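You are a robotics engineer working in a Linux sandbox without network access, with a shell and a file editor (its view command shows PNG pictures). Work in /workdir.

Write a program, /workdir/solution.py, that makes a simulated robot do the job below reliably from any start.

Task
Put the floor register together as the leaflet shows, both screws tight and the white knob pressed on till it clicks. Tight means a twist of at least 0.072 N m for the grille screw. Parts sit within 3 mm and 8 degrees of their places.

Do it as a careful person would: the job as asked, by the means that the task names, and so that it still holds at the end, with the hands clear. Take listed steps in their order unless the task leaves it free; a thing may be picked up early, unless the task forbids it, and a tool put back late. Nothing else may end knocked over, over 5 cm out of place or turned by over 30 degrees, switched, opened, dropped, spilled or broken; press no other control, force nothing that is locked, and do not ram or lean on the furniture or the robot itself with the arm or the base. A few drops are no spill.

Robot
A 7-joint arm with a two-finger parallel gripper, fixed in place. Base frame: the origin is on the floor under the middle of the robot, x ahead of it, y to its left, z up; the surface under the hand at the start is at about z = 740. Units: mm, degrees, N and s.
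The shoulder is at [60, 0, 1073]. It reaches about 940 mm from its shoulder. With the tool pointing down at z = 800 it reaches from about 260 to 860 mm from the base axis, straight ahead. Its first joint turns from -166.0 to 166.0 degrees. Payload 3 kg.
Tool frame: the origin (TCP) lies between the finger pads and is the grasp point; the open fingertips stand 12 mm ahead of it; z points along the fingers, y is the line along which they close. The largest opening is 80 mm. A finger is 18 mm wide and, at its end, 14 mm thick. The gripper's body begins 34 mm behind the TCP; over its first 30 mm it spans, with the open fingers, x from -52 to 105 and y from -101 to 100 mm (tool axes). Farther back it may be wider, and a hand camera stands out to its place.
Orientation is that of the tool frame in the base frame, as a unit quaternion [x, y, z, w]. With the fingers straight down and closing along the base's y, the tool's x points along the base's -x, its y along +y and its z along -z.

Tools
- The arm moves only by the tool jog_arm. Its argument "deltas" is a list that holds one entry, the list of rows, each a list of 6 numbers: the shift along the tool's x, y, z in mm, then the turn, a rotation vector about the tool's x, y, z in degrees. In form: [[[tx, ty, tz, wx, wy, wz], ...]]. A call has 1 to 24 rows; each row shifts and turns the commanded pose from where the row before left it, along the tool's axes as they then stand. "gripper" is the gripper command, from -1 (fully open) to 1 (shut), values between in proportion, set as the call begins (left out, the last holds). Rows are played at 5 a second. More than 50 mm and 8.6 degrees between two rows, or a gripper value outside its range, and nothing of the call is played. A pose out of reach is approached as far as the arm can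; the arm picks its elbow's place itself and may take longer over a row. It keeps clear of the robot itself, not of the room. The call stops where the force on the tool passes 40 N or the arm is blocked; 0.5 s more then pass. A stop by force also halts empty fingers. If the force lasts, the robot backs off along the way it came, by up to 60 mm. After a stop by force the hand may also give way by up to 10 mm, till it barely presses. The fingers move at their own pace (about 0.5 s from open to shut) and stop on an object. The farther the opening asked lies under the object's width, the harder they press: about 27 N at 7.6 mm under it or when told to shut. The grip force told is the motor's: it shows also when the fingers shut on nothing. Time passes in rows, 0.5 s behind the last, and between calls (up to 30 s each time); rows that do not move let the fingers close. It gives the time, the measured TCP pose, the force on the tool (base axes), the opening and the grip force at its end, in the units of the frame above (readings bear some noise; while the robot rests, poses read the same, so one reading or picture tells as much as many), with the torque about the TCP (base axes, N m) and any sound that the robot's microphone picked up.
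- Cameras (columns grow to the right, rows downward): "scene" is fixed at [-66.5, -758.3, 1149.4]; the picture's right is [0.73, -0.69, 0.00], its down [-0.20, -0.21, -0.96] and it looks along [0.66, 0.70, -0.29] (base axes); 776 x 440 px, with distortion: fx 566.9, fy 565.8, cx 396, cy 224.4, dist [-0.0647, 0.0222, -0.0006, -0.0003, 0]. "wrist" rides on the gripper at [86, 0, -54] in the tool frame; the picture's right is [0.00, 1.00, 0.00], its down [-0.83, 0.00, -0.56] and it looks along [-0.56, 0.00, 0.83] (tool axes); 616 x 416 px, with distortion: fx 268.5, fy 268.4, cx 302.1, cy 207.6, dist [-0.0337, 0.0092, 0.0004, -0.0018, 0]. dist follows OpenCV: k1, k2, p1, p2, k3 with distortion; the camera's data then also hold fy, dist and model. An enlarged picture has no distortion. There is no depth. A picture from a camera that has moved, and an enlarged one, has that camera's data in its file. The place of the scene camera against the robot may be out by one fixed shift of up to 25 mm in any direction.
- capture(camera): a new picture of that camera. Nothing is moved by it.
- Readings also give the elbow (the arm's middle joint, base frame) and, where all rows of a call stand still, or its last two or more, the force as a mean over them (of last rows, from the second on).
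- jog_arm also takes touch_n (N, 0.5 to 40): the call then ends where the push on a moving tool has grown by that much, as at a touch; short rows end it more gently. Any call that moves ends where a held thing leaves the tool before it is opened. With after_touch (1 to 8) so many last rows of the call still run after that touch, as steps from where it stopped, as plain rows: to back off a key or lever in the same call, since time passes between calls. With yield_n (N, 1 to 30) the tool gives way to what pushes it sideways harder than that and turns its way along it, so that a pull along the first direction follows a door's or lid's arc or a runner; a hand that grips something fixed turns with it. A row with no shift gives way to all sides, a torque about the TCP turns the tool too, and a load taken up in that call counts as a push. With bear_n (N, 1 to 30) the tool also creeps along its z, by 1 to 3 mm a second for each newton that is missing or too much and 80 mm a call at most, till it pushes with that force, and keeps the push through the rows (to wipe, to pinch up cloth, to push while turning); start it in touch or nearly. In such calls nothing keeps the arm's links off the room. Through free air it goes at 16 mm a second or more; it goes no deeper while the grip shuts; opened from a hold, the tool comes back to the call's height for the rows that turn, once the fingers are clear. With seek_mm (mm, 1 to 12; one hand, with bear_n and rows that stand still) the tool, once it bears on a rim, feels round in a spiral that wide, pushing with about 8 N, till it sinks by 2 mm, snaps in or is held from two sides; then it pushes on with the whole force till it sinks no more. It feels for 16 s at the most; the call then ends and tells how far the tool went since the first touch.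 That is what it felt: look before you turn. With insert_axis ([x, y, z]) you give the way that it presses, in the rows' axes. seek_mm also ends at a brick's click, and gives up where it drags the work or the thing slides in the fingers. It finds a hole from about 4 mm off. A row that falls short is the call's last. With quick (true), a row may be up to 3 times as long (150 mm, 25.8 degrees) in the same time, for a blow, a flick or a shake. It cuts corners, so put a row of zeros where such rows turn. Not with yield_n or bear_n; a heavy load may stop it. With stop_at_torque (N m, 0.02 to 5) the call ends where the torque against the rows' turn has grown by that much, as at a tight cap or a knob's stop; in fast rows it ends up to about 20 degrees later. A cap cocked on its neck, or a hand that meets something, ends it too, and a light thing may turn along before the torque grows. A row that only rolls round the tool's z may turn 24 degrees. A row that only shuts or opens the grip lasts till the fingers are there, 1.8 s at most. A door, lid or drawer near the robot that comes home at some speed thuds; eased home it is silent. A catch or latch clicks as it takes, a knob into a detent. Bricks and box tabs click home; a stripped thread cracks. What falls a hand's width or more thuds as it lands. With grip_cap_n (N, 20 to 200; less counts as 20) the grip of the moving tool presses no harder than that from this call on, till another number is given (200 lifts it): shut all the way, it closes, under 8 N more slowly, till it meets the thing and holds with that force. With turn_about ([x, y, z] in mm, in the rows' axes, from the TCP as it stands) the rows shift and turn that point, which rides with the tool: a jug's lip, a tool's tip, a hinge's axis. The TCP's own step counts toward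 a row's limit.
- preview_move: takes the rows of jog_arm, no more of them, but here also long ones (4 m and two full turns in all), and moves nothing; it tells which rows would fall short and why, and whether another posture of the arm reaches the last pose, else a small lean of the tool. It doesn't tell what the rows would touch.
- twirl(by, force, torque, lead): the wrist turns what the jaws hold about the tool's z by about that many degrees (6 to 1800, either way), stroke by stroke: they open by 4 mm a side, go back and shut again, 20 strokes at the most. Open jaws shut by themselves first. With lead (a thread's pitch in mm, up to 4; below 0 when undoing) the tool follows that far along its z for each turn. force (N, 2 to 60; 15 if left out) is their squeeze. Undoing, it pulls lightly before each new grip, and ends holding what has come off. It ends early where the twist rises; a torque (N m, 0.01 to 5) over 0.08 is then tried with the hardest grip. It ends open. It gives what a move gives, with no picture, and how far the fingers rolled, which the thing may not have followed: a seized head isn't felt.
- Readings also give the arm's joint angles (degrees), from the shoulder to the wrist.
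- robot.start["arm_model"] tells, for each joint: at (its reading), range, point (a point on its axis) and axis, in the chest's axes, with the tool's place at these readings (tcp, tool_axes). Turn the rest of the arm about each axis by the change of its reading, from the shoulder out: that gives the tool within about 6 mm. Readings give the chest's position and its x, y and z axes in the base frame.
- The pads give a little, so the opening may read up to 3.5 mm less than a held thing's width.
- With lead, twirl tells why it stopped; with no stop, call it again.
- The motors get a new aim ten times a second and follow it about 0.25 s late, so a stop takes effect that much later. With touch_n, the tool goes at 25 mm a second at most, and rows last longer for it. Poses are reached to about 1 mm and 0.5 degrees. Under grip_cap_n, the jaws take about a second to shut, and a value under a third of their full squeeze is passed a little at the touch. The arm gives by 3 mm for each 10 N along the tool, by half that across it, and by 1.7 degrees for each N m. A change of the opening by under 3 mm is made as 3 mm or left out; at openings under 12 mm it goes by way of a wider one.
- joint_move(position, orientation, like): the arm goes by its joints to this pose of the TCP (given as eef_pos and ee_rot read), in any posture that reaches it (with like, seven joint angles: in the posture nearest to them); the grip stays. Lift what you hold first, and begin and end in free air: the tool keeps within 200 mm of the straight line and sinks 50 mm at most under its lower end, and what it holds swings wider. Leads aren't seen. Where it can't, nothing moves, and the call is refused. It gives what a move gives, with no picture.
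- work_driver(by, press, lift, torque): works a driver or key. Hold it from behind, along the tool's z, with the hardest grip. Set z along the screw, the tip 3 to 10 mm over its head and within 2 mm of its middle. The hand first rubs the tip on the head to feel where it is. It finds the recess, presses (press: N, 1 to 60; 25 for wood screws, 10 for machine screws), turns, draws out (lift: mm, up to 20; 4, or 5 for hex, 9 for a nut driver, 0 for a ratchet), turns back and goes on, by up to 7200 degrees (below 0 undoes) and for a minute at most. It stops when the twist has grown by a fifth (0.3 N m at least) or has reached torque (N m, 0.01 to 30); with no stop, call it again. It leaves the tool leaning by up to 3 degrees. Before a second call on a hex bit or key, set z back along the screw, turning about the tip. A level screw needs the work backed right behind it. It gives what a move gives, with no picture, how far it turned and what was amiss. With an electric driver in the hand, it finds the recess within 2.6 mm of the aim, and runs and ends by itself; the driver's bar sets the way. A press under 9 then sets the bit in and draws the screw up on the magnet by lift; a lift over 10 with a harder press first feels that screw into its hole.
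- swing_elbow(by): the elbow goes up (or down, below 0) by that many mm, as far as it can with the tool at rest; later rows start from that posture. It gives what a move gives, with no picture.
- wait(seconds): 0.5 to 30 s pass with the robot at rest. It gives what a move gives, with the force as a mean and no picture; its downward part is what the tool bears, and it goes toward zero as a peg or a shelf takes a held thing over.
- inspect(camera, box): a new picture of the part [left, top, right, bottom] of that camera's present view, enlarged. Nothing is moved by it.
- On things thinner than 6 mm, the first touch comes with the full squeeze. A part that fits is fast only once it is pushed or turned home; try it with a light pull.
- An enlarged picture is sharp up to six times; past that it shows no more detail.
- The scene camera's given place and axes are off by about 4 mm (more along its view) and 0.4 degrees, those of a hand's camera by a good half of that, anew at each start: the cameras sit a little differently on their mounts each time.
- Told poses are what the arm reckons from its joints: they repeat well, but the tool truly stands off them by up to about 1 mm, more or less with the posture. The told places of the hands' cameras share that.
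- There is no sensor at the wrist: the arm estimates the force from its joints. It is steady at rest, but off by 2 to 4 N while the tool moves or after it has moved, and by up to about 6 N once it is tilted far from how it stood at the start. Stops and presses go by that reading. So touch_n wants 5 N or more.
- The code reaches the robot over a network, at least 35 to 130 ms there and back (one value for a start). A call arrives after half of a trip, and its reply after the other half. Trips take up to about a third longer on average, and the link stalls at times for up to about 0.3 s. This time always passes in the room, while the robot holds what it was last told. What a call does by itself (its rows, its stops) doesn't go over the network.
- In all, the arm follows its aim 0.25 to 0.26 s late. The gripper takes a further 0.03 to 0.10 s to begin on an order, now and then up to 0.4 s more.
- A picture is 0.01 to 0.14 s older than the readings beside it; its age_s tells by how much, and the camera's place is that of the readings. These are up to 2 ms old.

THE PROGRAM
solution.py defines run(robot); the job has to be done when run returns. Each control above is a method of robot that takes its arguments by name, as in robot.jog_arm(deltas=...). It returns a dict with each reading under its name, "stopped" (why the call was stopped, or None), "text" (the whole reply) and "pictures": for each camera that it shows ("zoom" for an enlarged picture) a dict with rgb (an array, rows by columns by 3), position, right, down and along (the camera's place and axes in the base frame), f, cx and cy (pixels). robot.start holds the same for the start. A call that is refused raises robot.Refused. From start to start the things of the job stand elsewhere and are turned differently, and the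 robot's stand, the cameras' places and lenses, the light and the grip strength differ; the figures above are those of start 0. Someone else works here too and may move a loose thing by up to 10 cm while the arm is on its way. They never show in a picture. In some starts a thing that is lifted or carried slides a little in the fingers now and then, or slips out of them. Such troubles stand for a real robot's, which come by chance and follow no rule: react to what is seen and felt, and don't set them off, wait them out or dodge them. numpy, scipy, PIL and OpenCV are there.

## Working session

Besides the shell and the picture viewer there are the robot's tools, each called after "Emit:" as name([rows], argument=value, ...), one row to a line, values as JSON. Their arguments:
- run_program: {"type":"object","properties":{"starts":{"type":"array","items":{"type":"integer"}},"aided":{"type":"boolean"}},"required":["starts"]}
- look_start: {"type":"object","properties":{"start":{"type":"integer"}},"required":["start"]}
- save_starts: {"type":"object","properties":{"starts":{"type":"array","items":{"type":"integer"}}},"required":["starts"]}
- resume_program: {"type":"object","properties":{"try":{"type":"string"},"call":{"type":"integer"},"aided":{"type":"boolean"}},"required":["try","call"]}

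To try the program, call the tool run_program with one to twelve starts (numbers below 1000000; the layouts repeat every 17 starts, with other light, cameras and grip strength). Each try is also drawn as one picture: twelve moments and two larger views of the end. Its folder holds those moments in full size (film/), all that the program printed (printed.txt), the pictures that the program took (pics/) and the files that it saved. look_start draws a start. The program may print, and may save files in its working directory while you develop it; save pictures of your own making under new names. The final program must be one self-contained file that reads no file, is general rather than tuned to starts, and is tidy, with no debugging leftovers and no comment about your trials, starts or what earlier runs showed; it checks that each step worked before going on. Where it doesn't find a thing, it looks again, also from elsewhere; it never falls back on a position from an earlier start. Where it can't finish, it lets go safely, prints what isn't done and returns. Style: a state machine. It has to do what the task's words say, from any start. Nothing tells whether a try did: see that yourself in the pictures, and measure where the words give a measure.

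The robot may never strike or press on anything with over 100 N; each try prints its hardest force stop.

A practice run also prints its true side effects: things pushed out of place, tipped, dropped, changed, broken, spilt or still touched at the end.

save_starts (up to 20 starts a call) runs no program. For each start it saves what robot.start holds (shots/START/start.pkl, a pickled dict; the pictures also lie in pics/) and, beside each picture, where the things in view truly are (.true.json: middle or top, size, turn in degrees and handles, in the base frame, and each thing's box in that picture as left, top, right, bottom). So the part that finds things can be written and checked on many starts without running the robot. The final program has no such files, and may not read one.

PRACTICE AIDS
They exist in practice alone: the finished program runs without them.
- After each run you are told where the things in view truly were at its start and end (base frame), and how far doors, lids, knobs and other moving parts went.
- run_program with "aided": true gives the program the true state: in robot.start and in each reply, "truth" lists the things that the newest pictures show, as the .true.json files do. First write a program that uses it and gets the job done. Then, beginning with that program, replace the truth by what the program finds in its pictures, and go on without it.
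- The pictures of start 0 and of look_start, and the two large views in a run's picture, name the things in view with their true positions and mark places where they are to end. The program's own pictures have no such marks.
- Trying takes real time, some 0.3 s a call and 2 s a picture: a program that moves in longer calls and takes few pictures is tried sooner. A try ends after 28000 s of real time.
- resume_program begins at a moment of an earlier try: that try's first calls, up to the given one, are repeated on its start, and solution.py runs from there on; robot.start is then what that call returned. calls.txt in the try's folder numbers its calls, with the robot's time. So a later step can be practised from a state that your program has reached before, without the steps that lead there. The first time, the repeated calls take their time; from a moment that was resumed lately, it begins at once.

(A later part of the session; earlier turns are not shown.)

View /workdir/runs/078_start273/film.png

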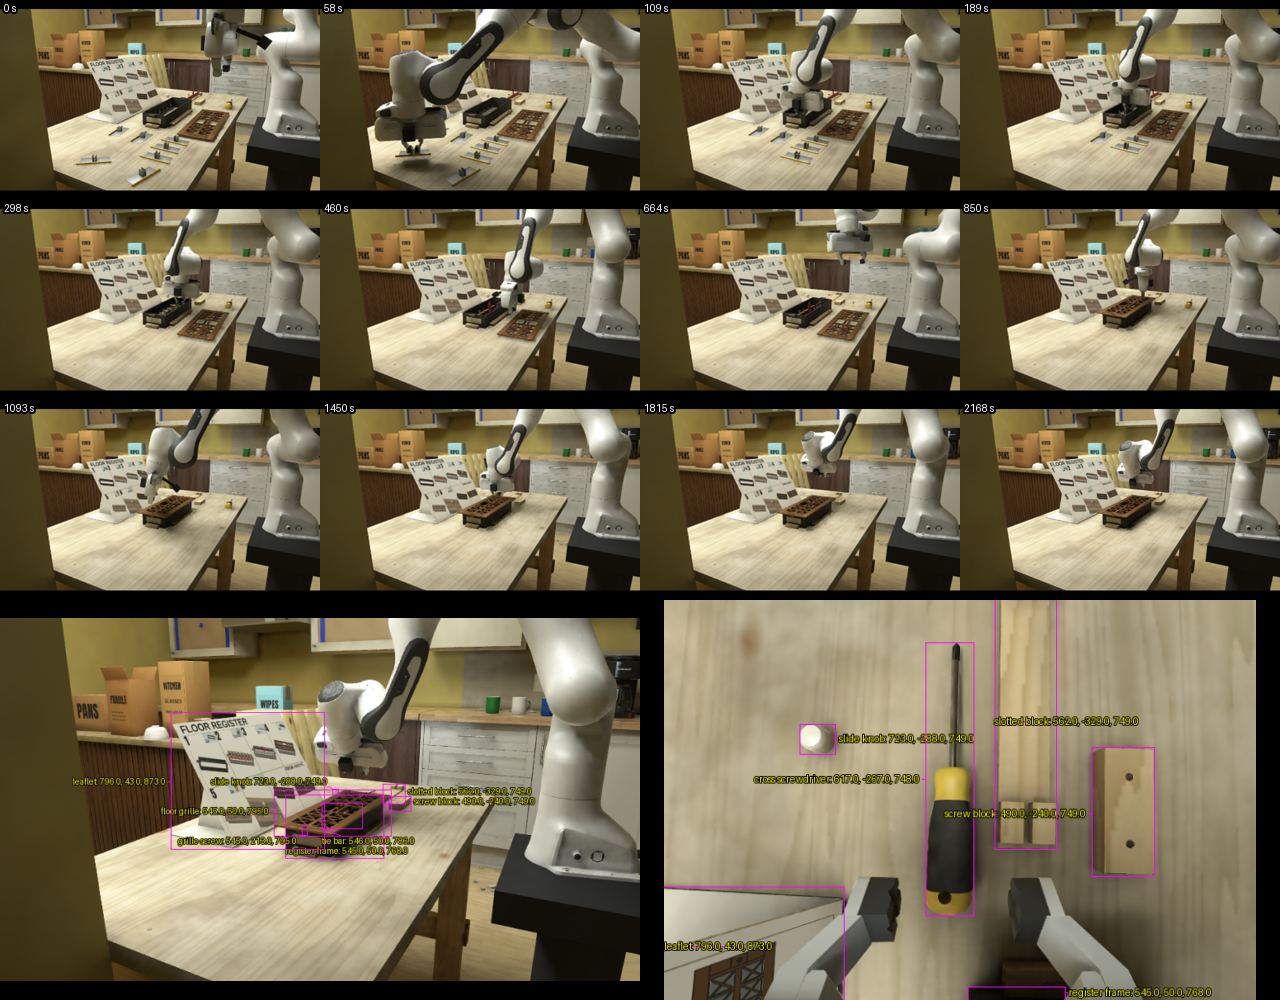

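View /workdir/runs/078_start279/film.png

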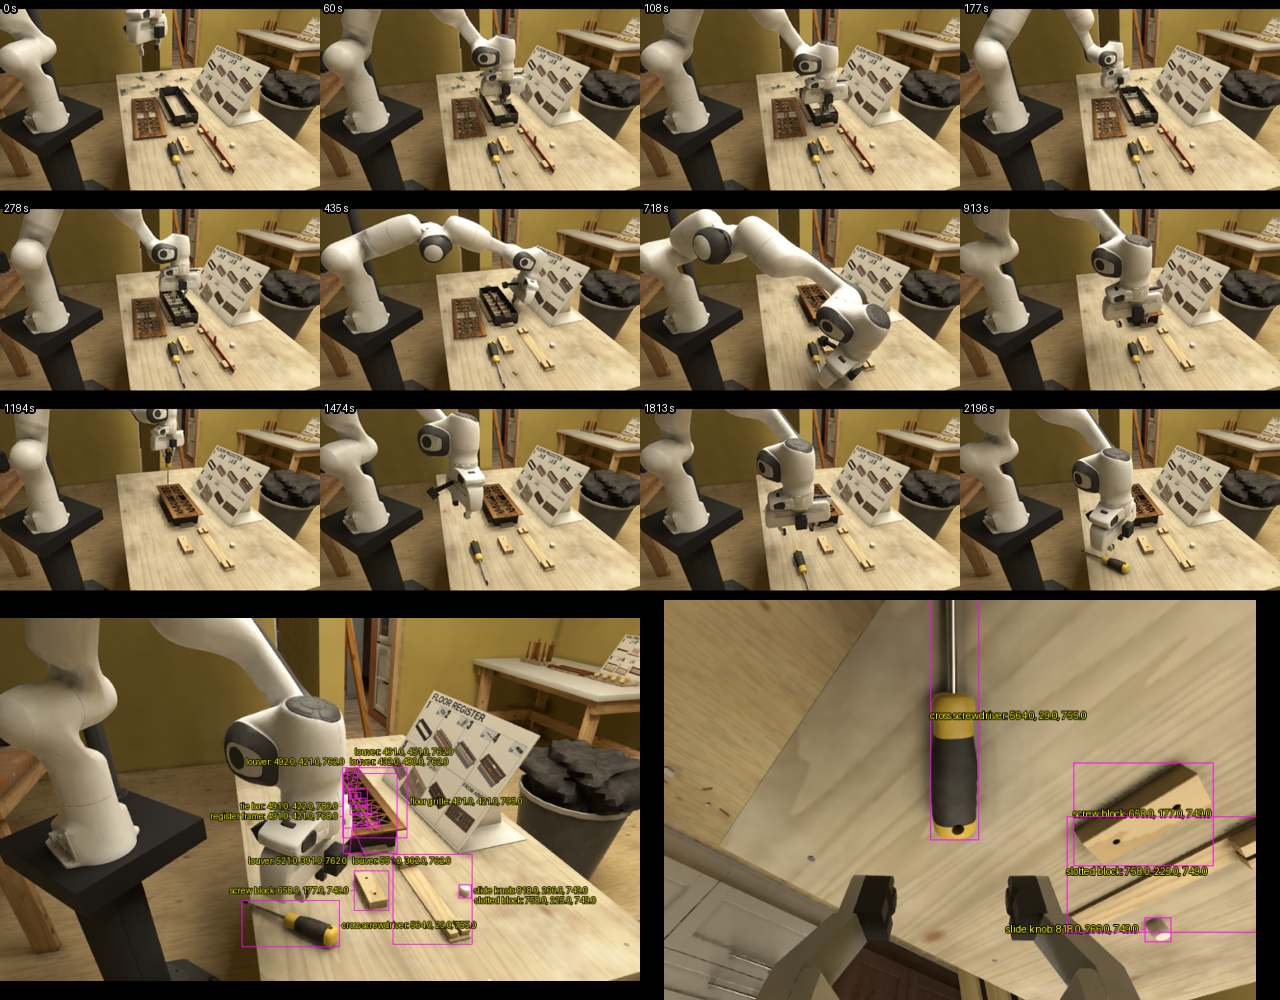

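```bash
cd /workdir && cat dev/p7_driver.py dev/p9_run.py
```

```text
    # -- tightening

    def plan_driver(self, driver):
        """(cost, grasp, opening): a grip on the handle with the hand leaning toward the tip."""
        grasps = [(tilt, make_pose(apply(driver.pose, [4, 0, 0]), hand_down(yaw_of(driver.pose) + 180, tilt)))
                  for tilt in (-40, -32, -24, -12)]
        offers = [(0.3 * (40 + tilt) + abs(width - 46) / 6, grasp, width)
                  for tilt, grasp in grasps for width in (46, 41) if self.arm.strain(grasp) < 0.9]
        return self.cheapest(offers, [driver])

    def take_driver(self):
        driver = self.need("driver")[0]
        picture = self.view(apply(driver.pose, DRIVER.middle), 230, span=125, width=50)
        self.refit(driver, DRIVER_CAPS, [picture], least=0.4)
        if self.driver_home is None:
            self.driver_home = driver.pose
        plan = self.plan_driver(driver)
        if plan is None:
            raise self.lose(driver, "the driver does not lie handy")
        _, grasp, width = plan
        self.travel(raised(grasp, 60), width)
        self.take_hold(driver, grasp, (28, 36))
        self.centre_hold()
        self.arm.rise(30, step=5)
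        return self.align_driver

    def driver_tip(self):
        return apply(self.held.pose, [TIPS["driver"], 0, 0])

    def over(self, point, yaw):
        """The upright hand with the driver's tip at the point."""
        return make_pose(point - hand_down(yaw) @ self.driver_tip(), hand_down(yaw))

    def prop_driver(self, hand):
        """Lowers the leaning driver's tip onto the table; it may swivel before a touch is felt."""
        self.travel(raised(hand, 25))
        self.arm.feel(-33 * UP, 5)

    def feel_table(self):
        """Lowers the upright driver's tip onto the table; tells how far it went."""
        before = self.arm.height
        if not self.arm.feel(-55 * UP, 5):
            raise Trouble("the driver does not meet the table")
        return before - self.arm.height

    def align_driver(self):
        """Props the tip on the table and turns the hand until the driver lines up with it."""
        arm = self.arm
        offers = []
        for spot in self.free_spots():
            edge = max(0, box_gaps(TABLE_TOP, apply(inverse(self.bench.pose), spot)) + 240)
            for aside in (45, 60, 90, 120, -60, -90):
                yaw = heading(spot) + aside
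                cost = (np.linalg.norm(spot - arm.pose[:3, 3]) / 150 + abs(aside - 70) / 90 + edge / 40
                        + 6 * arm.strain(self.over(spot, yaw)) + self.chance.uniform(0, 0.5))
                offers.append((cost, self.propped(spot, yaw, 20, 20 + self.slant()), 34, spot, yaw))
        plan = self.cheapest(offers, least_room=20)
        if plan is None:
            raise Trouble("no free place to prop the driver")
        spot, yaw = plan[3:]
        for _ in range(4):
            slant = self.slant()
            if abs(slant) > MOST_SLANT:
                lean = math.copysign(20, slant)
                self.prop_driver(self.propped(spot, yaw, lean, lean + slant))
                arm.go(make_pose(arm.aim[:3, 3], hand_down(yaw, lean * 0.93)), turn_step=3)
                self.swivelled(0)
                arm.rise(25, step=5)
            self.travel(self.over(spot + 25 * UP, yaw))
            self.feel_table()
            # So light a touch counts only when it is felt again at the same height.
            for _ in range(3):
                if self.feel_table() < 2:
                    break
            self.tip_is_at(spot, UP)
            arm.rise(45)
            self.measure_bit()
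            if abs(self.slant()) <= MOST_SLANT:
                return self.tighten_screw
        raise Trouble("the driver does not line up with the fingers")

    def measure_bit(self):
        """Finds the driver's tip against the table; the handle stays between the pads."""
        hand, length = self.arm.pose, self.driver_tip()[2]
        picture = self.snap(apply(hand, [0, 0, length]), 52)
        fit = best_fit(fit_shape(BIT, [picture], hand @ make_pose([x, 0, length], turn([0, -90, 0])),
                                 (0, 1.5, 1, 0, 0, 0), 1.5, slack=0.3) for x in np.arange(-27, 28, 1.5))
        if fit.score < 0.5:
            raise Trouble("the driver's tip is not in sight")
        tip = apply(inverse(hand), fit.pose[:3, 3])
        self.held.pose = make_pose(tip - TIPS["driver"] * unit(tip), turn([0, -90, 0]) @ turn_onto(
            [1, 0, 0], turn([0, 90, 0]) @ tip))

    def tighten_screw(self):
        arm, x = self.arm, self.nearest(self.loose_heads)
        top = self.loose_heads[x]
        plan = self.cheapest([(abs(aside - 70) / 30, self.over(top, heading(top) + aside), 34,
                               heading(top) + aside) for aside in range(-30, 151, 20)], least_room=10)
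        if plan is None:
            raise Trouble("no room for the driver at the screw")
        yaw = plan[3]
        self.travel(self.over(top + 28 * UP, yaw))
        fit = fit_shape(HEAD, [self.snap(top, 22)], make_pose(top - 2 * UP, turn([0, 90, 0])),
                        (0, 3, 3, 0, 0, 0), 4, DRIVER.placed(arm.pose @ self.held.pose))
        if self.drive(x, fit.pose[:3, 3] + 2 * UP if fit.score > 0.6 else top, yaw):
            del self.loose_heads[x]
        else:
            self.held.setbacks += 1
        # A driver that keeps failing, or has slid to the narrow end of its handle, is taken anew.
        well_held = self.held.setbacks < 2 and arm.width > 29
        return self.align_driver if self.loose_heads and well_held else self.return_driver

    def drive(self, x, top, yaw):
        """Works the driver on the head whose top is there; tells whether the screw is tight."""
        arm = self.arm
        arm.settle(self.over(top + 11 * UP, yaw), (0.6, 0.5, 1.5), touch_n=10)
        arm.feel(-16 * UP, 5)
        tight = False
        if abs(self.tip()[2] - top[2] + 1.5) < 3.5:
            arm.settle(self.over(top + 6 * UP, yaw), (0.6, 0.5, 1.5))
            arm.do("work_driver", by=1800, press=10, lift=4, torque=TIGHT)
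            seated = self.hole(x, HEAD_HEIGHT)[2]
            tight = "twist" in str(arm.reply["stopped"]) and self.tip()[2] < seated + 1
            sunk = arm.reply.get("turned", 0) / 360 * THREAD_PITCH
            self.loose_heads[x][2] = max(top[2] - sunk, seated)
        arm.rise(25, step=5)
        arm.unwind()
        return tight

    def lay_driver(self):
        """Props the tip where it lay, and swings the handle down onto the table."""
        arm = self.arm
        tip, yaw = apply(self.home, [TIPS["driver"], 0, 0]), yaw_of(self.home) + 180
        tip[2] = TABLE
        slant = self.slant()
        self.prop_driver(self.propped(tip, yaw, -40 - slant, -40))
        arm.go(*[self.propped(tip, yaw, lean, -40)
                 for lean in np.linspace(-40 - slant, -80, 12)], touch_n=25)
        self.swivelled(40)
        arm.feel(-20 * UP, 12)
        self.let_go(44, 60)

    def return_driver(self):
        self.lay_driver()
        picture = self.view(apply(self.home, DRIVER.middle), 230, span=125, width=50)
        fit = fit_shape(DRIVER_CAPS, [picture], self.home, FLAT, 10)
        if fit.score > 0.4 and self.at_home(fit.pose):
            self.bench.add("driver", fit.pose)
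            self.stray = None

    def at_home(self, driver_pose):
        home = driver_pose if self.driver_home is None else self.driver_home
        return (np.linalg.norm(apply(driver_pose, DRIVER.middle) - apply(home, DRIVER.middle)) < 25
                and angle_between(driver_pose[:3, 0], home[:3, 0]) < 15)

    # -- knob

    def plan_knob(self, knob):
        return self.cheapest([(abs(aside - 20) / 60, make_pose(knob.place + 16 * UP, hand_down(
            heading(knob.place) + aside)), 36) for aside in range(-90, 181, 15)], [knob])

    def take_knob(self):
        knob = self.need("knob")[0]
        plan = self.plan_knob(knob)
        if plan is None:
            raise self.lose(knob, "the knob does not stand handy")
        self.travel(raised(plan[1], 65), width=36)
        self.refit(knob, KNOB, [self.close_up(KNOB, knob.pose, 14)], (8, 8, 0, 0, 0, 0), least=0.45)
        self.take_hold(knob, make_pose(knob.place + 16 * UP, plan[1][:3, :3]), (16, 22))
        self.held.pose = make_pose(self.held.pose[:3, 3] * [1, 0, 1], np.diag([-1.0, 1.0, -1.0]))
        self.arm.rise(25)
        return self.set_knob_on

    def set_knob_on(self):
        arm, stem, spread = self.arm, self.bar_seat(0), (0.7, 0.5, 2.5, 0, 1, 0)
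        yaw = min((yaw_of(stem) + aside for aside in (0, 180)),
                  key=lambda yaw: arm.strain(make_pose(stem[:3, 3], hand_down(yaw))))
        self.travel(self.hand_for(flat_pose(*stem[:2, 3], yaw, TABLE + 100)))
        for along, aside in ((0, 0), (0, 0), (1, 0), (-1, 0), (0, 0.8), (0, -0.8)):
            arm.go(self.hand_for(flat_pose(*stem[:2, 3], yaw, TABLE + 92)), step=6)
            picture = self.snap(apply(stem, [0, 0, 68]), 36)
            self.check_hold(KNOB_FOOT, picture, spread, 4, 0.55)
            fit = best_fit(fit_shape(STEM_END, [picture], nudged(stem, [x, y, 0, 0, 0, 0]),
                                     (1.5, 1, 0, 0, 0, 0), 1.5, slack=0.3)
                           for x in (0, 1.5, -1.5, 3, -3) for y in (0, 1.2, -1.2))
            if fit.score > 0.55:
                stem = fit.pose
            place = apply(stem, [along, aside, STEM_TOP - BAR_LEVEL])
            arm.settle(self.hand_for(flat_pose(*place[:2], yaw, place[2] + 5)), (0.5, 0.5, 1))
            arm.feel(-15 * UP, 8, step=1)
            if self.tip()[2] < place[2] - 4:
                break
            self.tip_is_at(place, UP)
            spread = (2.5, 0.5, 0.3, 0, 1, 0)
        else:
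            raise Trouble("the knob does not go onto the stem")
        self.let_go(36, 30)
        return self.press_knob

    def press_knob(self):
        """Presses the knob home with the shut fingertips, harder each time, until it clicks."""
        arm, place = self.arm, self.stray.place
        home = make_pose([*place[:2], TABLE + KNOB_LEVEL + KNOB_HEIGHT + TIP_REACH],
                         hand_down(heading(place) + wrap(yaw_of(self.frame) - heading(place) - 45, 180) + 45))
        self.travel(raised(home, 30), width=0)
        for force, step in ((28, 1.2), (38, 1.2), (40, 3)):
            arm.settle(raised(home, 11), (0.7, 0.7, 1.5), touch_n=12)
            arm.feel(-28 * UP, force, step)
            arm.go(raised(home, 14), step=5)
            if any("snap" in sound for sound in arm.sounds):
                self.note_fitted("knob", flat_pose(*place[:2], 0, TABLE + KNOB_LEVEL))
                return
        raise Trouble("the knob does not click")

    def finish(self):
        """Takes the hand well clear of the register."""
        self.face(self.in_frame(0, PLATE)[:3, 3], 300, yaw_of(self.bench.pose) + 90, 60, 60)
        self.done.add("job")

    # -- things that fell, were moved or lie awkwardly

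    def note_fitted(self, kind, seat):
        self.stray = None
        if kind == "louver":
            self.fitted[round(offset(self.frame, seat)[0])] = self.bench.add("fitted louver", seat)
        else:
            self.bench.add(kind, seat)
            self.done.add(kind)

    def seat_of(self, thing):
        """The seat that a louver, the tie bar or the grille lies in, or None."""
        seats = {"louver": [self.in_frame(x, LEDGE) for x in self.empty_slots()],
                 "tie bar": [self.bar_seat(0), self.bar_seat(180)],
                 "grille": [self.grille_seat(0), self.grille_seat(180)]}.get(thing.kind, [])
        limits = {"louver": (3.5, 3.5, 4, 4, 14, 3), "tie bar": (4.5, 4.5, 5, 12, 2, 2),
                  "grille": (2.8, 2.8, 2.5, 1.5, 0.8, 1)}
        return next((seat for seat in seats
                     if np.all(np.abs(offset(seat, thing.pose)) < limits[thing.kind])), None)

    def lies_handy(self, thing):
        """Whether the thing's own step can take it as it lies; a pose near level is made level."""
        kind, pose = thing.kind, thing.pose
        if kind == "tie bar" and abs(pose[2, 1]) > 0.95 and apply(pose, BAR.middle)[2] < TABLE + 6:
            rot = turn_onto(pose[:3, 1], np.sign(pose[2, 1]) * UP) @ pose[:3, :3]
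            thing.pose = make_pose(np.r_[apply(pose, BAR.middle)[:2], TABLE + 2] - rot @ BAR.middle, rot)
            return False
        level = TABLE + STAND_FLOOR * (kind == "tie bar" and pose[2, 3] > TABLE + 3)
        usual = nudged(flat_pose(*pose[:2, 3], yaw_of(pose), level),
                       DRIVER_LIE if kind == "driver" else np.zeros(6))
        miss = np.abs(offset(usual, pose)[2:5])
        if np.any(miss > LEANS.get(kind, (3.5, 8, 5))):
            return False
        if kind == "tie bar":
            thing.pose = make_pose(usual[:3, 3], pose[:3, :3])
        elif kind != "louver" or np.all(miss < (1.2, 2, 2)):
            thing.pose = usual
        if kind == "driver" and not self.loose_heads:
            return self.at_home(usual)
        plan = {"louver": self.plan_louver, "tie bar": self.plan_bar, "grille": self.plan_grille,
                "driver": self.plan_driver, "knob": self.plan_knob}[kind]
        return self.bench.all("frame")[0].distance(thing.place[None]) > 0 and plan(thing) is not None

    def find_stray(self):
        thing, kind = self.stray, self.stray.kind
        if kind == "screw" and self.grille is not None:
            for x in self.empty_holes:
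                if np.linalg.norm((self.hole(x) - thing.place)[:2]) < 12:
                    top = self.measure_head(self.hole(x))
                    if top is not None:
                        return self.note_screw(x, top)
        pose = self.search(kind, thing.place)
        if pose is None:
            self.stray = None
            raise Trouble(f"the {kind} is nowhere in sight")
        thing.pose = pose
        seat = self.seat_of(thing)
        if seat is not None and (kind != "tie bar" or self.bar_seated()):
            return self.note_fitted(kind, seat)
        off_stem = offset(self.in_frame(0, KNOB_LEVEL + 3), pose)[:3]
        if kind == "knob" and np.linalg.norm(off_stem / [3.5, 3.5, 5]) < 1:
            return self.press_knob
        if kind != "screw" and (not self.lies_handy(thing) or thing.setbacks > 2):
            return self.take_stray
        self.bench.things.append(thing)
        self.stray = None
        return None

    @contextlib.contextmanager
    def minding_stray(self):
        """For so long the stray thing, having been seen, counts as standing in the way."""
        self.bench.things.append(self.stray)
        try:
            yield
        finally:
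            self.bench.forget(self.stray)

    def stroke_stray(self, stroke, opening):
        arm = self.arm
        with self.minding_stray():
            self.travel(raised(stroke[0], 45), opening)
        if not arm.feel(-39 * UP, 8, step=3):
            arm.feel(-6 * UP, 8)
            for start, end in zip(stroke, stroke[1:]):
                if arm.feel(end[:3, 3] - start[:3, 3], 15, step=3):
                    break
        self.back_out(50, step=6)

    def push_stray(self):
        self.stroke_stray(*self.plan_push(self.stray))

    def take_stray(self):
        thing = self.stray
        plan = self.plan_topple(thing) if thing.kind == "louver" and thing.setbacks < 3 else None
        if plan:
            thing.setbacks += 1
            return self.stroke_stray(*plan)
        plan = self.plan_rescue(thing) or self.plan_rescue(thing, (0, 18, -18))
        if plan is None:
            return self.push_stray
        _, hand, opening, thing.pose, grip = plan
        with self.minding_stray():
            direct = thing.kind == "tie bar" and self.plan_seating(inverse(hand) @ thing.pose)
            unready = direct and self.unseated_louver() is not None
        if unready and apply(thing.pose, BAR.middle)[2] < TABLE + 20:
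            self.bench.things.append(thing)
            self.stray = None
            return self.check_louvers
        lane = self.way_in(hand, opening)
        with self.minding_stray():
            self.travel(shifted(hand, LANE * lane + 3 * UP), opening)
        grounded = apply(hand, np.concatenate(fingertips(opening)))[:, 2].min() < TABLE + 1
        self.pinch(thing, hand, (max(grip.width - 4.5, 0.4), grip.width + 3.5), 0, 2.5 * grounded, lane)
        self.centre_hold(grip.point, grip.across)
        self.back_out(25, step=4)
        return self.seat_bar if direct and not unready else self.lay_stray

    def lay_stray(self):
        wishes, holds = [], [make_pose([0, 0, 18], hand_down(side)) for side in (0, 180)]
        rest = np.eye(4)
        if self.held.kind == "driver":
            holds = [make_pose([4, 0, 16], hand_down(180, -40))]
            wishes = [] if self.at_home(self.home) else [self.driver_home]
        elif self.by_tab_edges():
            side = np.sign(self.held.pose[2, 1])
            rest = make_pose([0, 0, 0], turn([90 * side, 0, 0]))
            holds = [make_pose([0, 41 * side, 14], hand_down(90 * side, -48))]
        self.put_down(self.plan_bed(wishes, holds, rest))

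    # -- the state machine

    def next_task(self):
        """The step with which the empty hand goes on; None when nothing is left."""
        if self.bench is None:
            return self.find_frame
        for due, step in (
                (not self.bench.all("leaflet"), self.look_round),
                (self.stray, self.find_stray),
                (self.suspect, self.clear_slot),
                (self.empty_slots(), self.take_louver),
                ("tie bar" not in self.done, self.check_louvers),
                ("grille" not in self.done, self.check_bar),
                (len(self.empty_holes) == len(HOLES), self.check_grille),
                (any(self.proud(x) > 3.6 for x in self.loose_heads), self.run_in_screw),
                (self.empty_holes, self.take_screw),
                (self.loose_heads, self.take_driver),
                ("knob" not in self.done, self.take_knob),
                ("job" not in self.done, self.finish)):
            if due:
                return step
        return None

    def progress(self):
        return (len(self.fitted), len(self.done), len(self.empty_holes), len(self.loose_heads),
                self.stray.kind if self.stray else None)

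    def undone(self):
        left = [f"{len(self.empty_slots())} louvers"] * bool(self.empty_slots())
        left += [f"the {kind}" for kind in ("tie bar", "grille", "knob") if kind not in self.done]
        left += [f"{len(self.empty_holes)} screws to put in"] * bool(self.empty_holes)
        left += [f"{len(self.loose_heads)} screws to tighten"] * bool(self.loose_heads)
        return left + ([f"the {self.stray.kind} to find or put in its place"] if self.stray else [])

    def put_back(self):
        if self.held.kind == "driver" and abs(self.slant()) < 60:
            self.lay_driver()
        elif self.held.kind == "screw":
            self.put_down(self.screw_bed())
        else:
            self.put_down(self.home)

    def recover(self, trouble, put_back):
        """Frees the hand after a setback, and notes whether it still holds its thing."""
        arm = self.arm
        for _ in range(3):
            try:
                arm.rest()
                arm.aim = arm.pose
                if self.held and arm.width < self.least_width:
                    self.held, self.stray = None, Thing(self.held.kind, arm.pose @ self.held.pose)
                if not self.held and arm.width > 2 and arm.reply["finger_force"] > 5:
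                    arm.grip(arm.width + 12)
                with contextlib.suppress(OutOfReach):
                    if arm.height < 250:
                        self.back_out(25 if self.held else 50, step=6)
                if isinstance(trouble, OutOfReach):
                    self.untangle()
                if self.held and put_back:
                    self.put_back()
                    if arm.twisted():
                        self.untangle()
                return
            except self.troubles as further:
                print(f"recover: {further}")
                trouble = further

    def give_up(self):
        """Puts back what the hand holds; failing that, lowers it until it rests, and lets go."""
        self.recover(None, put_back=True)
        if self.held:
            with contextlib.suppress(*self.troubles):
                self.arm.feel((TIP_REACH - self.arm.height) * UP, 12, step=3)
                self.let_go(self.arm.width + 12, 60)

    def work(self, step):
        """Runs the steps. After trouble a step with a thing in hand is tried once more."""
        visits = collections.Counter()
        while step:
            stage, carrying = (step.__name__, self.progress()), bool(self.held)
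            if all(self.progress()[:4] != seen[1][:4] for seen in visits):
                self.mishaps = []
            visits[stage] += 1
            if visits[stage] > MOST_VISITS:
                return self.give_up()
            try:
                step = step() or self.next_task()
            except self.troubles as trouble:
                print(f"{step.__name__}: {trouble}")
                if not carrying:
                    self.mishaps.append(self.arm.pose)
                    if not isinstance(trouble, OutOfReach):
                        self.mishaps.append(nudged(self.arm.pose, [0, 0, 0, 0, 0, 180]))
                self.recover(trouble, put_back=not carrying or visits[stage] % 2 == 0)
                if not self.held:
                    step = self.next_task()
                elif not carrying:
                    step = self.lay_stray


def run(robot):
    job = Job(robot)
    job.work(job.find_frame)
    if job.undone():
        print("Not done:", ", ".join(job.undone()))
```

```bash
cd /workdir && sed -n 1,470p dev/p4_job.py
```

```text
# ---------------------------------------------------------------- finding and handling things

class Sought(NamedTuple):
    """How a kind of thing is sought: by which mark at which level, and how it lies from there."""
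    shape: Shape
    mark: Shape
    level: float
    yaws: range
    apart: tuple
    least: float
    lies: tuple = ((0, 0, 0, 0, 0, 0),)


class Long(NamedTuple):
    """A long thing in any attitude shows its tone within radius of its spine's x axis."""
    shape: Shape
    tone: str
    spine: np.ndarray
    length: float
    radius: float
    spins: tuple


class Grip(NamedTuple):
    """Where a thing can be pinched: the point, the line along which, and its width there."""
    point: tuple
    across: tuple
    width: float
    cost: float = 0.0


SOUGHT = {
    "grille": Sought(GRILLE, GRILLE, 11, range(0, 180, 2), (250, 100), 0.35),
    "tie bar": Sought(BAR, BAR, 22, range(0, 180, 2), (250, 30), 0.25, ((0, 0, 5, 0, 0, 0),)),
    "driver": Sought(DRIVER_CAPS, DRIVER, 16, range(0, 360, 3), (40, 40), 0.12, (DRIVER_LIE,)),
    "louver": Sought(LOUVER, BLADE, 1, range(0, 180, 4), (30, 80), 0.2,
                     ((-2.5, 0, 0, 0, 0, 0), (2.5, 0, 0, 0, 0, 180))),
    "knob": Sought(KNOB, KNOB, 17, range(1), (30, 30), 0.3),
    "screw": Sought(SCREW, SCREW, 6, range(0, 360, 30), (25, 25), 0.3),
    "block": Sought(BLOCK, BLOCK, 18, range(0, 180, 4), (60, 60), 0.22),
}
SPINS = tuple(range(0, 360, 30))
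LONG = {
    "louver": [Long(LOUVER, "brass", make_pose([-17.1, 0, 2.5], turn_z(90)), 102, 7, SPINS),
               Long(LOUVER, "grey", make_pose([2.5, 0, 0.6], turn_z(90)), 88, 22, SPINS)],
    "tie bar": [Long(BAR_BACK, "red", make_pose([0, 0, 12]), 276, 16, SPINS)],
    "grille": [Long(GRILLE, "copper", make_pose([0, 0, 9]), 350, 80, (0, 10, -10, 20, -20, 32, -32))],
    "driver": [Long(DRIVER_CAPS, "brass", make_pose([25.5, 0, 0]), 101, 22, (0,))],
}
TAB_EDGES = Grip((0, 0, 37.5), (1, 0, 0), 15)
GRIPS = {
    "louver": [Grip((0, 0, 14), (0, 1, 0), 12), Grip((0, 0, 14), (1, 0, 0), 16, 1)]
    + [Grip((0, y, 1.5), (1, 0, 0), 39.5, 3) for y in (-26, 26)]
    + [Grip((x, y, 1), (0, 0, 1), 3, 3) for x in (-14, 14) for y in (-26, 26)],
    "tie bar": [Grip((0, 0, 36), (0, 1, 0), 4), TAB_EDGES],
    "grille": [Grip((0, 0, 8), (0, 1, 0), 22)],
    "driver": [Grip((x, 0, 0), (0, 1, 0), 32, abs(x - 22) / 8) for x in (4, 22)],
    "knob": [Grip((0, 0, 8), (0, 1, 0), 19.5), Grip((0, 0, 9), (0, 0, 1), 18, 2)],
}
LAYING_TURNS = np.array([hand_down(0, tilt, roll)
                         for tilt in range(-46, 43, 2) for roll in range(-14, 15, 2)])
ROUND_ABOUT = {"driver": (1, 0, 0), "knob": (0, 0, 1)}
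# How far a load keeps from the open register until it has to go over it.
BERTH = {"louver": 78, "screw": 30, "knob": 30}
FLAT = (8, 8, 0, 0, 0, 8)
TIP_REACH = 12.5
CLEARANCE = 22.0
LANE = 45.0
EASY_REACH, FULL_REACH = 800.0, 960.0
MISHAP_REACH = (40, 40, 100, 22, 22, 35)


class Hands:
    """Looking, moving, picking up and putting down; the job's steps build on these.

    held is the thing in the fingers, with its pose in the tool's axes. stray is a thing that was
    let go or lost and has not been seen since, with the pose that it is thought to have. mishaps
    are the poses at which the hand lately failed; plans keep away from them.
    """

    def __init__(self, robot):
        self.robot = robot
        self.arm = Arm(robot)
        self.camera = Camera(robot, self.arm)
        self.bench = None
        self.calibrated = False
        self.surveys = itertools.count()
        self.chance = np.random.default_rng(0)
        self.held, self.stray = None, None
        self.home, self.least_width = None, 0.0
        self.mishaps = []

    # -- moving

    def load(self):
        """Points over the held thing, in the tool's axes."""
        if self.held is None:
            return ()
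        return apply(self.held.pose, np.concatenate([skin(b, 10) for b in BULK[self.held.kind]]))

    def clear_level(self, pose, opening, load):
        """(level, room): the lowest level, from this pose up, with room to spare, or with most."""
        rooms, most_strain = {}, max(0.9, self.arm.strain(pose))
        for lift in (0, 8, 16, 28, 40, 55, 70, 90, 115, 150, 200, 270, 350):
            if self.arm.strain(raised(pose, lift)) > most_strain + 0.05:
                break
            rooms[lift] = self.bench.room(raised(pose, lift), opening, load=load)
            if rooms[lift] >= CLEARANCE:
                break
        lift = max(rooms, key=lambda lift: rooms[lift] - lift / 100)
        return pose[2, 3] + lift, rooms[lift]

    def route(self, stops, opening, step):
        """(poses, least room) over whatever stands between the stops; a load goes no higher than need be."""
        poses, load = [stops[0].copy()], self.load()
        for start, goal in zip(stops, stops[1:]):
            corners = np.array([start[:2, 3], goal[:2, 3]])
            if self.held and self.held.kind in BERTH:
                corners = self.bench.way_round(start[:3, 3], goal[:3, 3], BERTH[self.held.kind])
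            run = np.r_[0, np.cumsum(np.linalg.norm(np.diff(corners, axis=0), axis=1) + 0.1)]
            leg = way(start, goal, math.inf, 7.5, fewest=run[-1] / (step - 2))
            for pose, at in zip(leg, np.linspace(0, run[-1], len(leg) + 1)[1:]):
                pose[:2, 3] = [np.interp(at, run, corners[:, axis]) for axis in (0, 1)]
            poses += leg
        if self.held:
            for pose in poses:
                pose[2, 3] = min(stops[0][2, 3], stops[-1][2, 3])
        levels, rooms = zip(*[self.clear_level(pose, opening, load) for pose in poses])
        for index, pose in enumerate(poses):
            pose[2, 3] = max(levels[max(0, index - 1):index + 2])
        return poses, min(rooms[1:])

    def open_air(self, pose):
        """This pose, moved to where nothing tall stands near."""
        x, _, z = apply(inverse(self.bench.pose), pose[:3, 3])
        return make_pose(self.bench.at(np.clip(x, -280, 280), -110, z), pose[:3, :3])

    def travel(self, goal, width=None):
        """To the goal; where the straight way is tight or out of reach, the hand turns in the open."""
        arm, routes = self.arm, []
        opening, step = max(arm.width, width or 0), 28 if self.held else 40
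        if self.bench.room(goal, opening, load=self.load()) > -1:
            for via in ([], [self.open_air(arm.aim), self.open_air(goal)]):
                poses, room = self.route([arm.aim, *via, goal], opening, step)
                if room > 2:
                    routes.append((arm.shortfall(poses + [goal]), len(via) - room, poses))
                    if room > 10 and routes[-1][0] == 0:
                        break
        shortfall, _, poses = min(routes, key=lambda route: route[:2], default=(2, 0, None))
        if shortfall == 2:
            self.mishaps.append(goal)
            raise OutOfReach("the hand has no way to its pose")
        options = {} if width is None else {"gripper": 1 - width / 40}
        arm.go(*poses, goal, step=step, **options)

    def untangle(self):
        """After falling short of a pose: back to an easy posture."""
        arm = self.arm
        if self.held or not self.bench:
            arm.do("swing_elbow", by=400)
            return
        easy = self.open_air(raised(arm.aim, 280 - arm.height))
        with contextlib.suppress(OutOfReach):
            arm.go(*self.route([arm.aim, easy], arm.width, 40)[0])
        arm.straighten(make_pose(easy[:3, 3], hand_down(heading(easy[:3, 3]) + 45)))

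    def way_in(self, hand, opening, but=()):
        """The direction from which the hand gets to this pose past the grille's rim, or None."""
        points = apply(hand, hand_skin(2 * math.ceil(opening / 2)))
        roofs = [grille for grille in self.bench.all("grille") if grille not in but]

        def open_above(shift):
            return all(roof.distance(points + shift + lift * UP, hollow=True) > 1.5
                       for roof in roofs for lift in range(3, 64, 10))

        if open_above(0):
            return UP
        for lane in (-hand[:3, 2], unit(-hand[:3, 2] * [1, 1, 0.15])):
            if open_above(LANE * lane) and all(
                    self.bench.room(shifted(hand, run * lane + 3 * UP), opening, but, spare=3) > 1
                    for run in np.linspace(0, LANE, 6)):
                return lane
        return None

    def back_out(self, height, step):
        """Up by so much, after drawing out from under the grille's rim where need be."""
        arm = self.arm
        lane = self.way_in(arm.aim, arm.width) if self.bench else None
        if lane is not None and lane is not UP:
            arm.go(raised(arm.aim, 3), shifted(arm.aim, LANE * lane + 3 * UP), step=5)
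        arm.rise(height, step)

    def cheapest(self, offers, but=(), least_room=1.5, spare=0.0, load=(), aslant=False):
        """Of (cost, pose, opening, ...) offers, the best for cost, free room and easy reach.

        The hand has to get to the pose from above, or else, if aslant, from any side.
        """
        best, least = None, np.inf
        for offer in sorted(offers, key=lambda offer: offer[0]):
            strain = self.arm.strain(offer[1])
            cost = offer[0] + 6 * strain ** 2
            if strain < 1 and cost < least:
                failures = sum(math.exp(-np.sum((offset(mishap, offer[1]) / MISHAP_REACH) ** 2))
                               for mishap in self.mishaps)
                room = self.bench.room(offer[1], offer[2], but, load, spare)
                cost += 6 * failures + 0.06 * max(0, 12 - room) ** 2
                if room >= least_room and cost < least and failures < 2.2:
                    lane = self.way_in(offer[1], offer[2], but)
                    cost += 3 * (lane is not UP)
                    if (lane is UP or aslant and lane is not None) and cost < least:
                        best, least = (cost,) + offer[1:], cost
        return best

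    def free_spots(self):
        spots = [self.bench.at(x, y) for x in range(-440, 441, 55) for y in range(-170, 101, 45)]
        return [spot for spot in spots
                if min(thing.distance(spot[None]) for thing in self.bench.things) > 50]

    # -- looking

    def face(self, target, distance, yaw=None, elevation=80, width=None):
        """Takes the camera to look at the target from about that side."""
        yaw = heading(target) if yaw is None else yaw
        offers = []
        for aside, lower, farther in itertools.product(
                (0, 20, -20, 45, -45, 90, -90, 135, -135, 180), (0, 10, 20, 32, -12), (1, 1.3, 1.7)):
            hand = self.camera.vantage(target, distance * farther, yaw + aside, elevation - lower)
            if self.arm.strain(hand) < 0.7:
                hidden = self.bench.hides(target, apply(hand, self.camera.mount[:3, 3]))
                offers.append((abs(aside) / 20 + abs(lower) / 8 + (farther - 1) * 8 + 9 * hidden,
                               hand, max(self.arm.width, width or 0)))
        for _ in range(4):
            best = self.cheapest(offers, least_room=20)
            if best is None:
                break
            with contextlib.suppress(OutOfReach):
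                return self.travel(best[1], width)
            if self.arm.twisted():
                self.untangle()
            else:
                offers = [offer for offer in offers if offer[1] is not best[1]]
        raise OutOfReach("no place to look from")

    def snap(self, target, span):
        """An enlarged picture that reaches span to either side of the target."""
        lens = self.arm.pose @ self.camera.mount
        return self.camera.take(target + box(span, 0.6 * span, 0) @ lens[:3, :3].T)

    def view(self, target, distance, yaw=None, elevation=80, span=None, width=None):
        self.face(target, distance, yaw, elevation, width)
        return self.camera.take() if span is None else self.snap(target, span)

    def close_up(self, shape, pose, margin):
        """A picture of a shape from where the hand stands."""
        around = box(*[(low - margin, high + margin) for low, high
                       in zip(shape.corners.min(0), shape.corners.max(0))])
        return self.camera.take(apply(pose, around))

    def lookouts(self, again):
        """Takes the camera over each part of the table in turn, the nearest first."""
        spots = [(-300, -120), (-420, 120), (0, 0), (400, 120), (300, -120)] if again else [
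            (-370, -30), (0, 20), (370, -30)]
        while spots:
            spot = min(spots, key=lambda s: np.linalg.norm(self.bench.at(*s) - self.arm.pose[:3, 3]))
            spots.remove(spot)
            try:
                self.face(self.bench.at(*spot), 400 if again else 440,
                          yaw_of(self.bench.pose) + (110 if again else 90), 85, 4 if again else 80)
            except OutOfReach:
                continue
            yield spot

    def survey(self):
        """Pictures of the whole table, and in them the loose things that are not known yet."""
        bench = self.bench
        pictures = [self.camera.take() for _ in self.lookouts(again=next(self.surveys) % 2)]
        self.find_leaflet(pictures)
        for kind, count in self.wanted().items():
            if len(bench.all(kind)) < count:
                self.find(kind, count, pictures)

    def wanted(self):
        raise NotImplementedError

    def find_leaflet(self, pictures):
        bench = self.bench
        known = bench.all("leaflet")
        spots = apply(bench.pose, list(itertools.product(range(-320, 321, 8), range(70, 300, 8), [0])))
        guesses = []
        for yaw in yaw_of(bench.pose) + np.arange(-30, 31, 3):
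            contrast = outline_contrast(LEAFLET, pictures, spots, turn_z(yaw))
            guesses.append((contrast.max(), make_pose(spots[contrast.argmax()], turn_z(yaw))))
        guesses.sort(key=lambda guess: -guess[0])
        best = best_fit(fit_shape(LEAFLET, pictures, pose, FLAT, 8, slack=1.5) for _, pose in guesses[:3])
        if best.score > 0.35:
            bench.forget(*known)
            bench.add("leaflet", best.pose)
        elif not known:
            raise Trouble("the leaflet is not in sight")

    def find(self, kind, count, pictures):
        sought, bench = SOUGHT[kind], self.bench
        hiders = bench.hiders([t for t in bench.things if t.kind in ("stand", "screw")], 1)
        plan = Plan(pictures, nudged(bench.pose, [-10, 10, sought.level, 0, 0, 0]), (565, 285), 2,
                    hiders)
        matches = plan.search(sought.mark, sought.yaws, 7, sought.apart, count + 3, sought.least)
        fits = [(fit_shape(sought.shape, pictures, nudged(pose, lie), FLAT, 8, hiders, 1.2), match)
                for pose, match in matches for lie in sought.lies]
        for fit, _ in sorted(fits, key=lambda pair: -pair[0].score * pair[1]):
            body = apply(fit.pose, sought.shape.middle + box(4, 4, 0) - sought.shape.middle[2] * UP)
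            fresh = all(thing.distance(body) > 8 for thing in bench.all(kind))
            near = np.linalg.norm(fit.pose[:2, 3]) < FULL_REACH
            if fresh and near and fit.score > 0.42 and len(bench.all(kind)) < count:
                bench.add(kind, fit.pose)

    def need(self, kind):
        """The known things of a kind; looks for them, twice if need be, where there is none."""
        for _ in range(2):
            if not self.bench.all(kind):
                self.survey()
        if not self.bench.all(kind):
            self.stray = Thing(kind, self.bench.pose)
            raise Trouble(f"no {kind} in sight")
        return self.bench.all(kind)

    def make_stray(self, thing):
        self.bench.forget(thing)
        self.stray = thing

    def lose(self, thing, why):
        """The trouble that a known thing has to be sought anew."""
        self.make_stray(thing)
        thing.setbacks += 1
        return Trouble(why)

    def refit(self, thing, shape, pictures, spread=FLAT, reach=8, least=0.55):
        """Corrects a thing's pose from nearer pictures."""
        hiders = self.bench.hiders([thing] + self.bench.all("stand") + self.bench.all("louver"))
        fit = fit_shape(shape, pictures, thing.pose, spread, reach, hiders)
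        if fit.score < least:
            raise self.lose(thing, f"the {thing.kind} is not where it was")
        thing.pose = fit.pose

    def check_hold(self, shape, picture, spread, reach=6, least=0.5, about=0.0):
        """Measures how the held thing sits in the fingers; spread holds at x = about."""
        hand, pivot = self.arm.pose, make_pose([about, 0, 0])
        shape = Shape(*[(tone, corners - [about, 0, 0]) for tone, corners in shape.solids],
                      sharp=shape.sharp)
        guess = hand @ self.held.pose @ pivot
        fit = best_fit(fit_shape(shape, [picture], raised(guess, -sag), spread, near)
                       for sag, near in ((0, 1.5), (2.5, 1.5), (5, 1.5), (0, reach)))
        if fit.score < least:
            raise Trouble(f"the {self.held.kind} does not sit in the fingers as it should")
        self.held.pose = inverse(hand) @ fit.pose @ inverse(pivot)

    # -- finding a thing in any attitude

    def lookalikes(self, margin):
        """The parts of known things whose colour could be taken for another thing's."""
        return [(pose, corners + margin * np.sign(corners - corners.mean(0)))
                for thing in self.bench.things if thing.kind not in ("frame", "grille", "wall")
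                for pose, corners in thing.boxes()[:1]]

    def search(self, kind, place):
        """The pose of a thing that was last known near the place, or None."""
        spots = [self.bench.at(x, y) for x in (-420, -210, 0, 210, 420) for y in (-150, 50)]
        spots += [apply(grille.pose, [0, 0, 11]) for grille in self.bench.all("grille") if kind not in LONG]
        spots.sort(key=lambda spot: np.linalg.norm(spot - place))
        for spot in [np.r_[place[:2], TABLE]] + spots:
            with contextlib.suppress(OutOfReach):
                pose = self.search_long(kind, spot) if kind in LONG else self.search_small(kind, spot)
                if pose is not None:
                    return pose
        return None

    def search_small(self, kind, spot):
        sought, bench = SOUGHT[kind], self.bench
        picture = self.view(spot, 300, None, 86, 170, 80)
        on_grille = spot[2] > TABLE + 5
        if kind == "screw":
            hiders = [apply(*part) for part in self.lookalikes(1)]
        else:
            hiders = [grille.solids(2)[0] for grille in bench.all("grille") if not on_grille]
        plan = Plan([picture], make_pose(spot + sought.level * UP), (200, 200), 1, hiders)
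        for pose, _ in plan.search(sought.mark, sought.yaws, 5, sought.apart, 6 if on_grille else 3,
                                   0.8 * sought.least):
            pixel = picture.project(apply(pose, sought.mark.middle * [1, 1, 0]))
            level = bench.level_under(picture.on_level(pixel, TABLE + 70))
            place = picture.on_level(pixel, level + sought.level)
            if bench.bears(place):
                pose = self.locate_screw(place) if kind == "screw" else self.locate_knob(place - 7.5 * UP)
                if pose is not None:
                    return pose
        return None

    def locate_screw(self, place):
        """The pose of the brass speck at this place, if it is a screw; a side view may be blocked."""
        fits = []
        for side in (45, -85, 140):
            with contextlib.suppress(OutOfReach):
                fits.append(self.fit_screw(place, side))
                if not 0.45 < fits[-1].score < 0.72:
                    break
        best = best_fit(fits)
        # Inside the register the end of a louver's rod looks much like a screw.
        least = 0.72 if best.score and best.pose[2, 3] > TABLE + 25 else 0.6
        return best.pose if best.score > least else None

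    def fit_screw(self, place, side):
        pictures, rays = [], []
        for aside, elevation in ((-35, 82), (side, 55)):
            picture = self.view(place, 165, heading(place) + aside, elevation, span=34, width=40)
            pixel = picture.speck("brass", place, 25, (40, 260))
            if pixel is None:
                return best_fit([])
            pictures.append(picture)
            rays.append((picture.eye, picture.ray(pixel)))
            place = picture.on_level(pixel, place[2])
        middle = meeting(rays, place)
        for picture, (eye, ray) in zip(pictures, rays):
            picture.pose = shifted(picture.pose, middle - eye - ((middle - eye) @ ray) * ray)
        guesses = [nudged(make_pose(middle, turn_z(yaw) @ turn([0, pitch, 0])), [-6.5, 0, 0, 0, 0, 0])
                   for pitch in range(-81, 90, 18) for yaw in range(0, 360, 15)]
        guesses.sort(key=lambda pose: -sum(
            sample(p.tone("brass"), p.project(apply(pose, SCREW.corners * 0.9))).mean() for p in pictures))
        return best_fit(fit_shape(SCREW, pictures, guess, (3, 3, 3, 0, 25, 25), 3, slack=0.5)
                        for guess in guesses[:4])

    def locate_knob(self, middle):
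        """Looks at a white speck from three sides; gives its pose if it is the knob."""
        pictures = self.three_views(middle, 42)
        best = fit_by_sight_lines(KNOB, pictures, make_pose(middle - 9 * UP))
        if best.score > 0.55:
            face = apply(best.pose, drum(2, [(18, 1.5), (18, 6.2)]))
            bore, ring = sample(pictures[1].tone("white"), pictures[1].project(face)).reshape(2, -1).mean(1)
            pose = nudged(best.pose, [0, 0, 18, 180, 0, 0]) if bore < ring - 0.4 else best.pose
        else:
            fits = []
            for pitch, pace in ((0, 360), (30, 60), (60, 30), (90, 10), (120, 30), (150, 60)):
                for yaw in range(0, 360, pace):
                    rot = turn_z(yaw) @ turn([0, pitch, 0])
                    fit = fit_by_sight_lines(KNOB_BODY, pictures, make_pose(middle - 9 * rot[:, 2], rot))
                    fits.append(fit._replace(score=fit.score + 0.05 * (pitch % 90 == 0)))
            best = best_fit(fits)
            pose = best.pose
        core = apply(pose, skin(box(5, 5, (4, 14)), 2.5))
        foreign = [np.mean(np.max([sample(picture.tone(tone), picture.project(core))
                                   for tone in ("copper", "brass", "dark")], 0) > 0.78)
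                   for picture in pictures]
        afloat = (apply(pose, KNOB_BODY.corners)[:, 2].min() > self.bench.level_under(core.mean(0)) + 4.5
                  and np.linalg.norm((pose[:3, 3] - self.bench.at(0, 0))[:2]) > 15)
        return pose if best.score > 0.45 and np.median(foreign) < 0.22 and not afloat else None

    def three_views(self, place, span):
        return [self.view(place, 120 + 0.8 * span, heading(place) + side, elevation, span, 80)
                for side, elevation in ((50, 62), (0, 88), (-50, 62))]

    def spines(self, long, pictures, place, half):
        """The ends of the stretches of line round a place where a long thing may lie."""
        pitch = 2.5 if long.radius < 10 else 4.0
        axes = [np.arange(at - half, at + half, pitch) for at in place[:2]]
        heights = np.arange(1, 230 if long.shape is DRIVER_CAPS else 100, pitch)
        points = np.stack(np.meshgrid(*axes, TABLE + heights), -1).reshape(-1, 3)
        known = [thing.solids(1)[0] for thing in self.bench.things if "louver" in thing.kind]
        if long.tone == "grey":
            known = self.bench.hiders(self.bench.all("grille"), 2)
        votes = votes_for(pictures, long.tone, points, min(2.5 * long.radius + 8, 80), known)
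        # A thin rod may be hidden or dull in one of the pictures.
```

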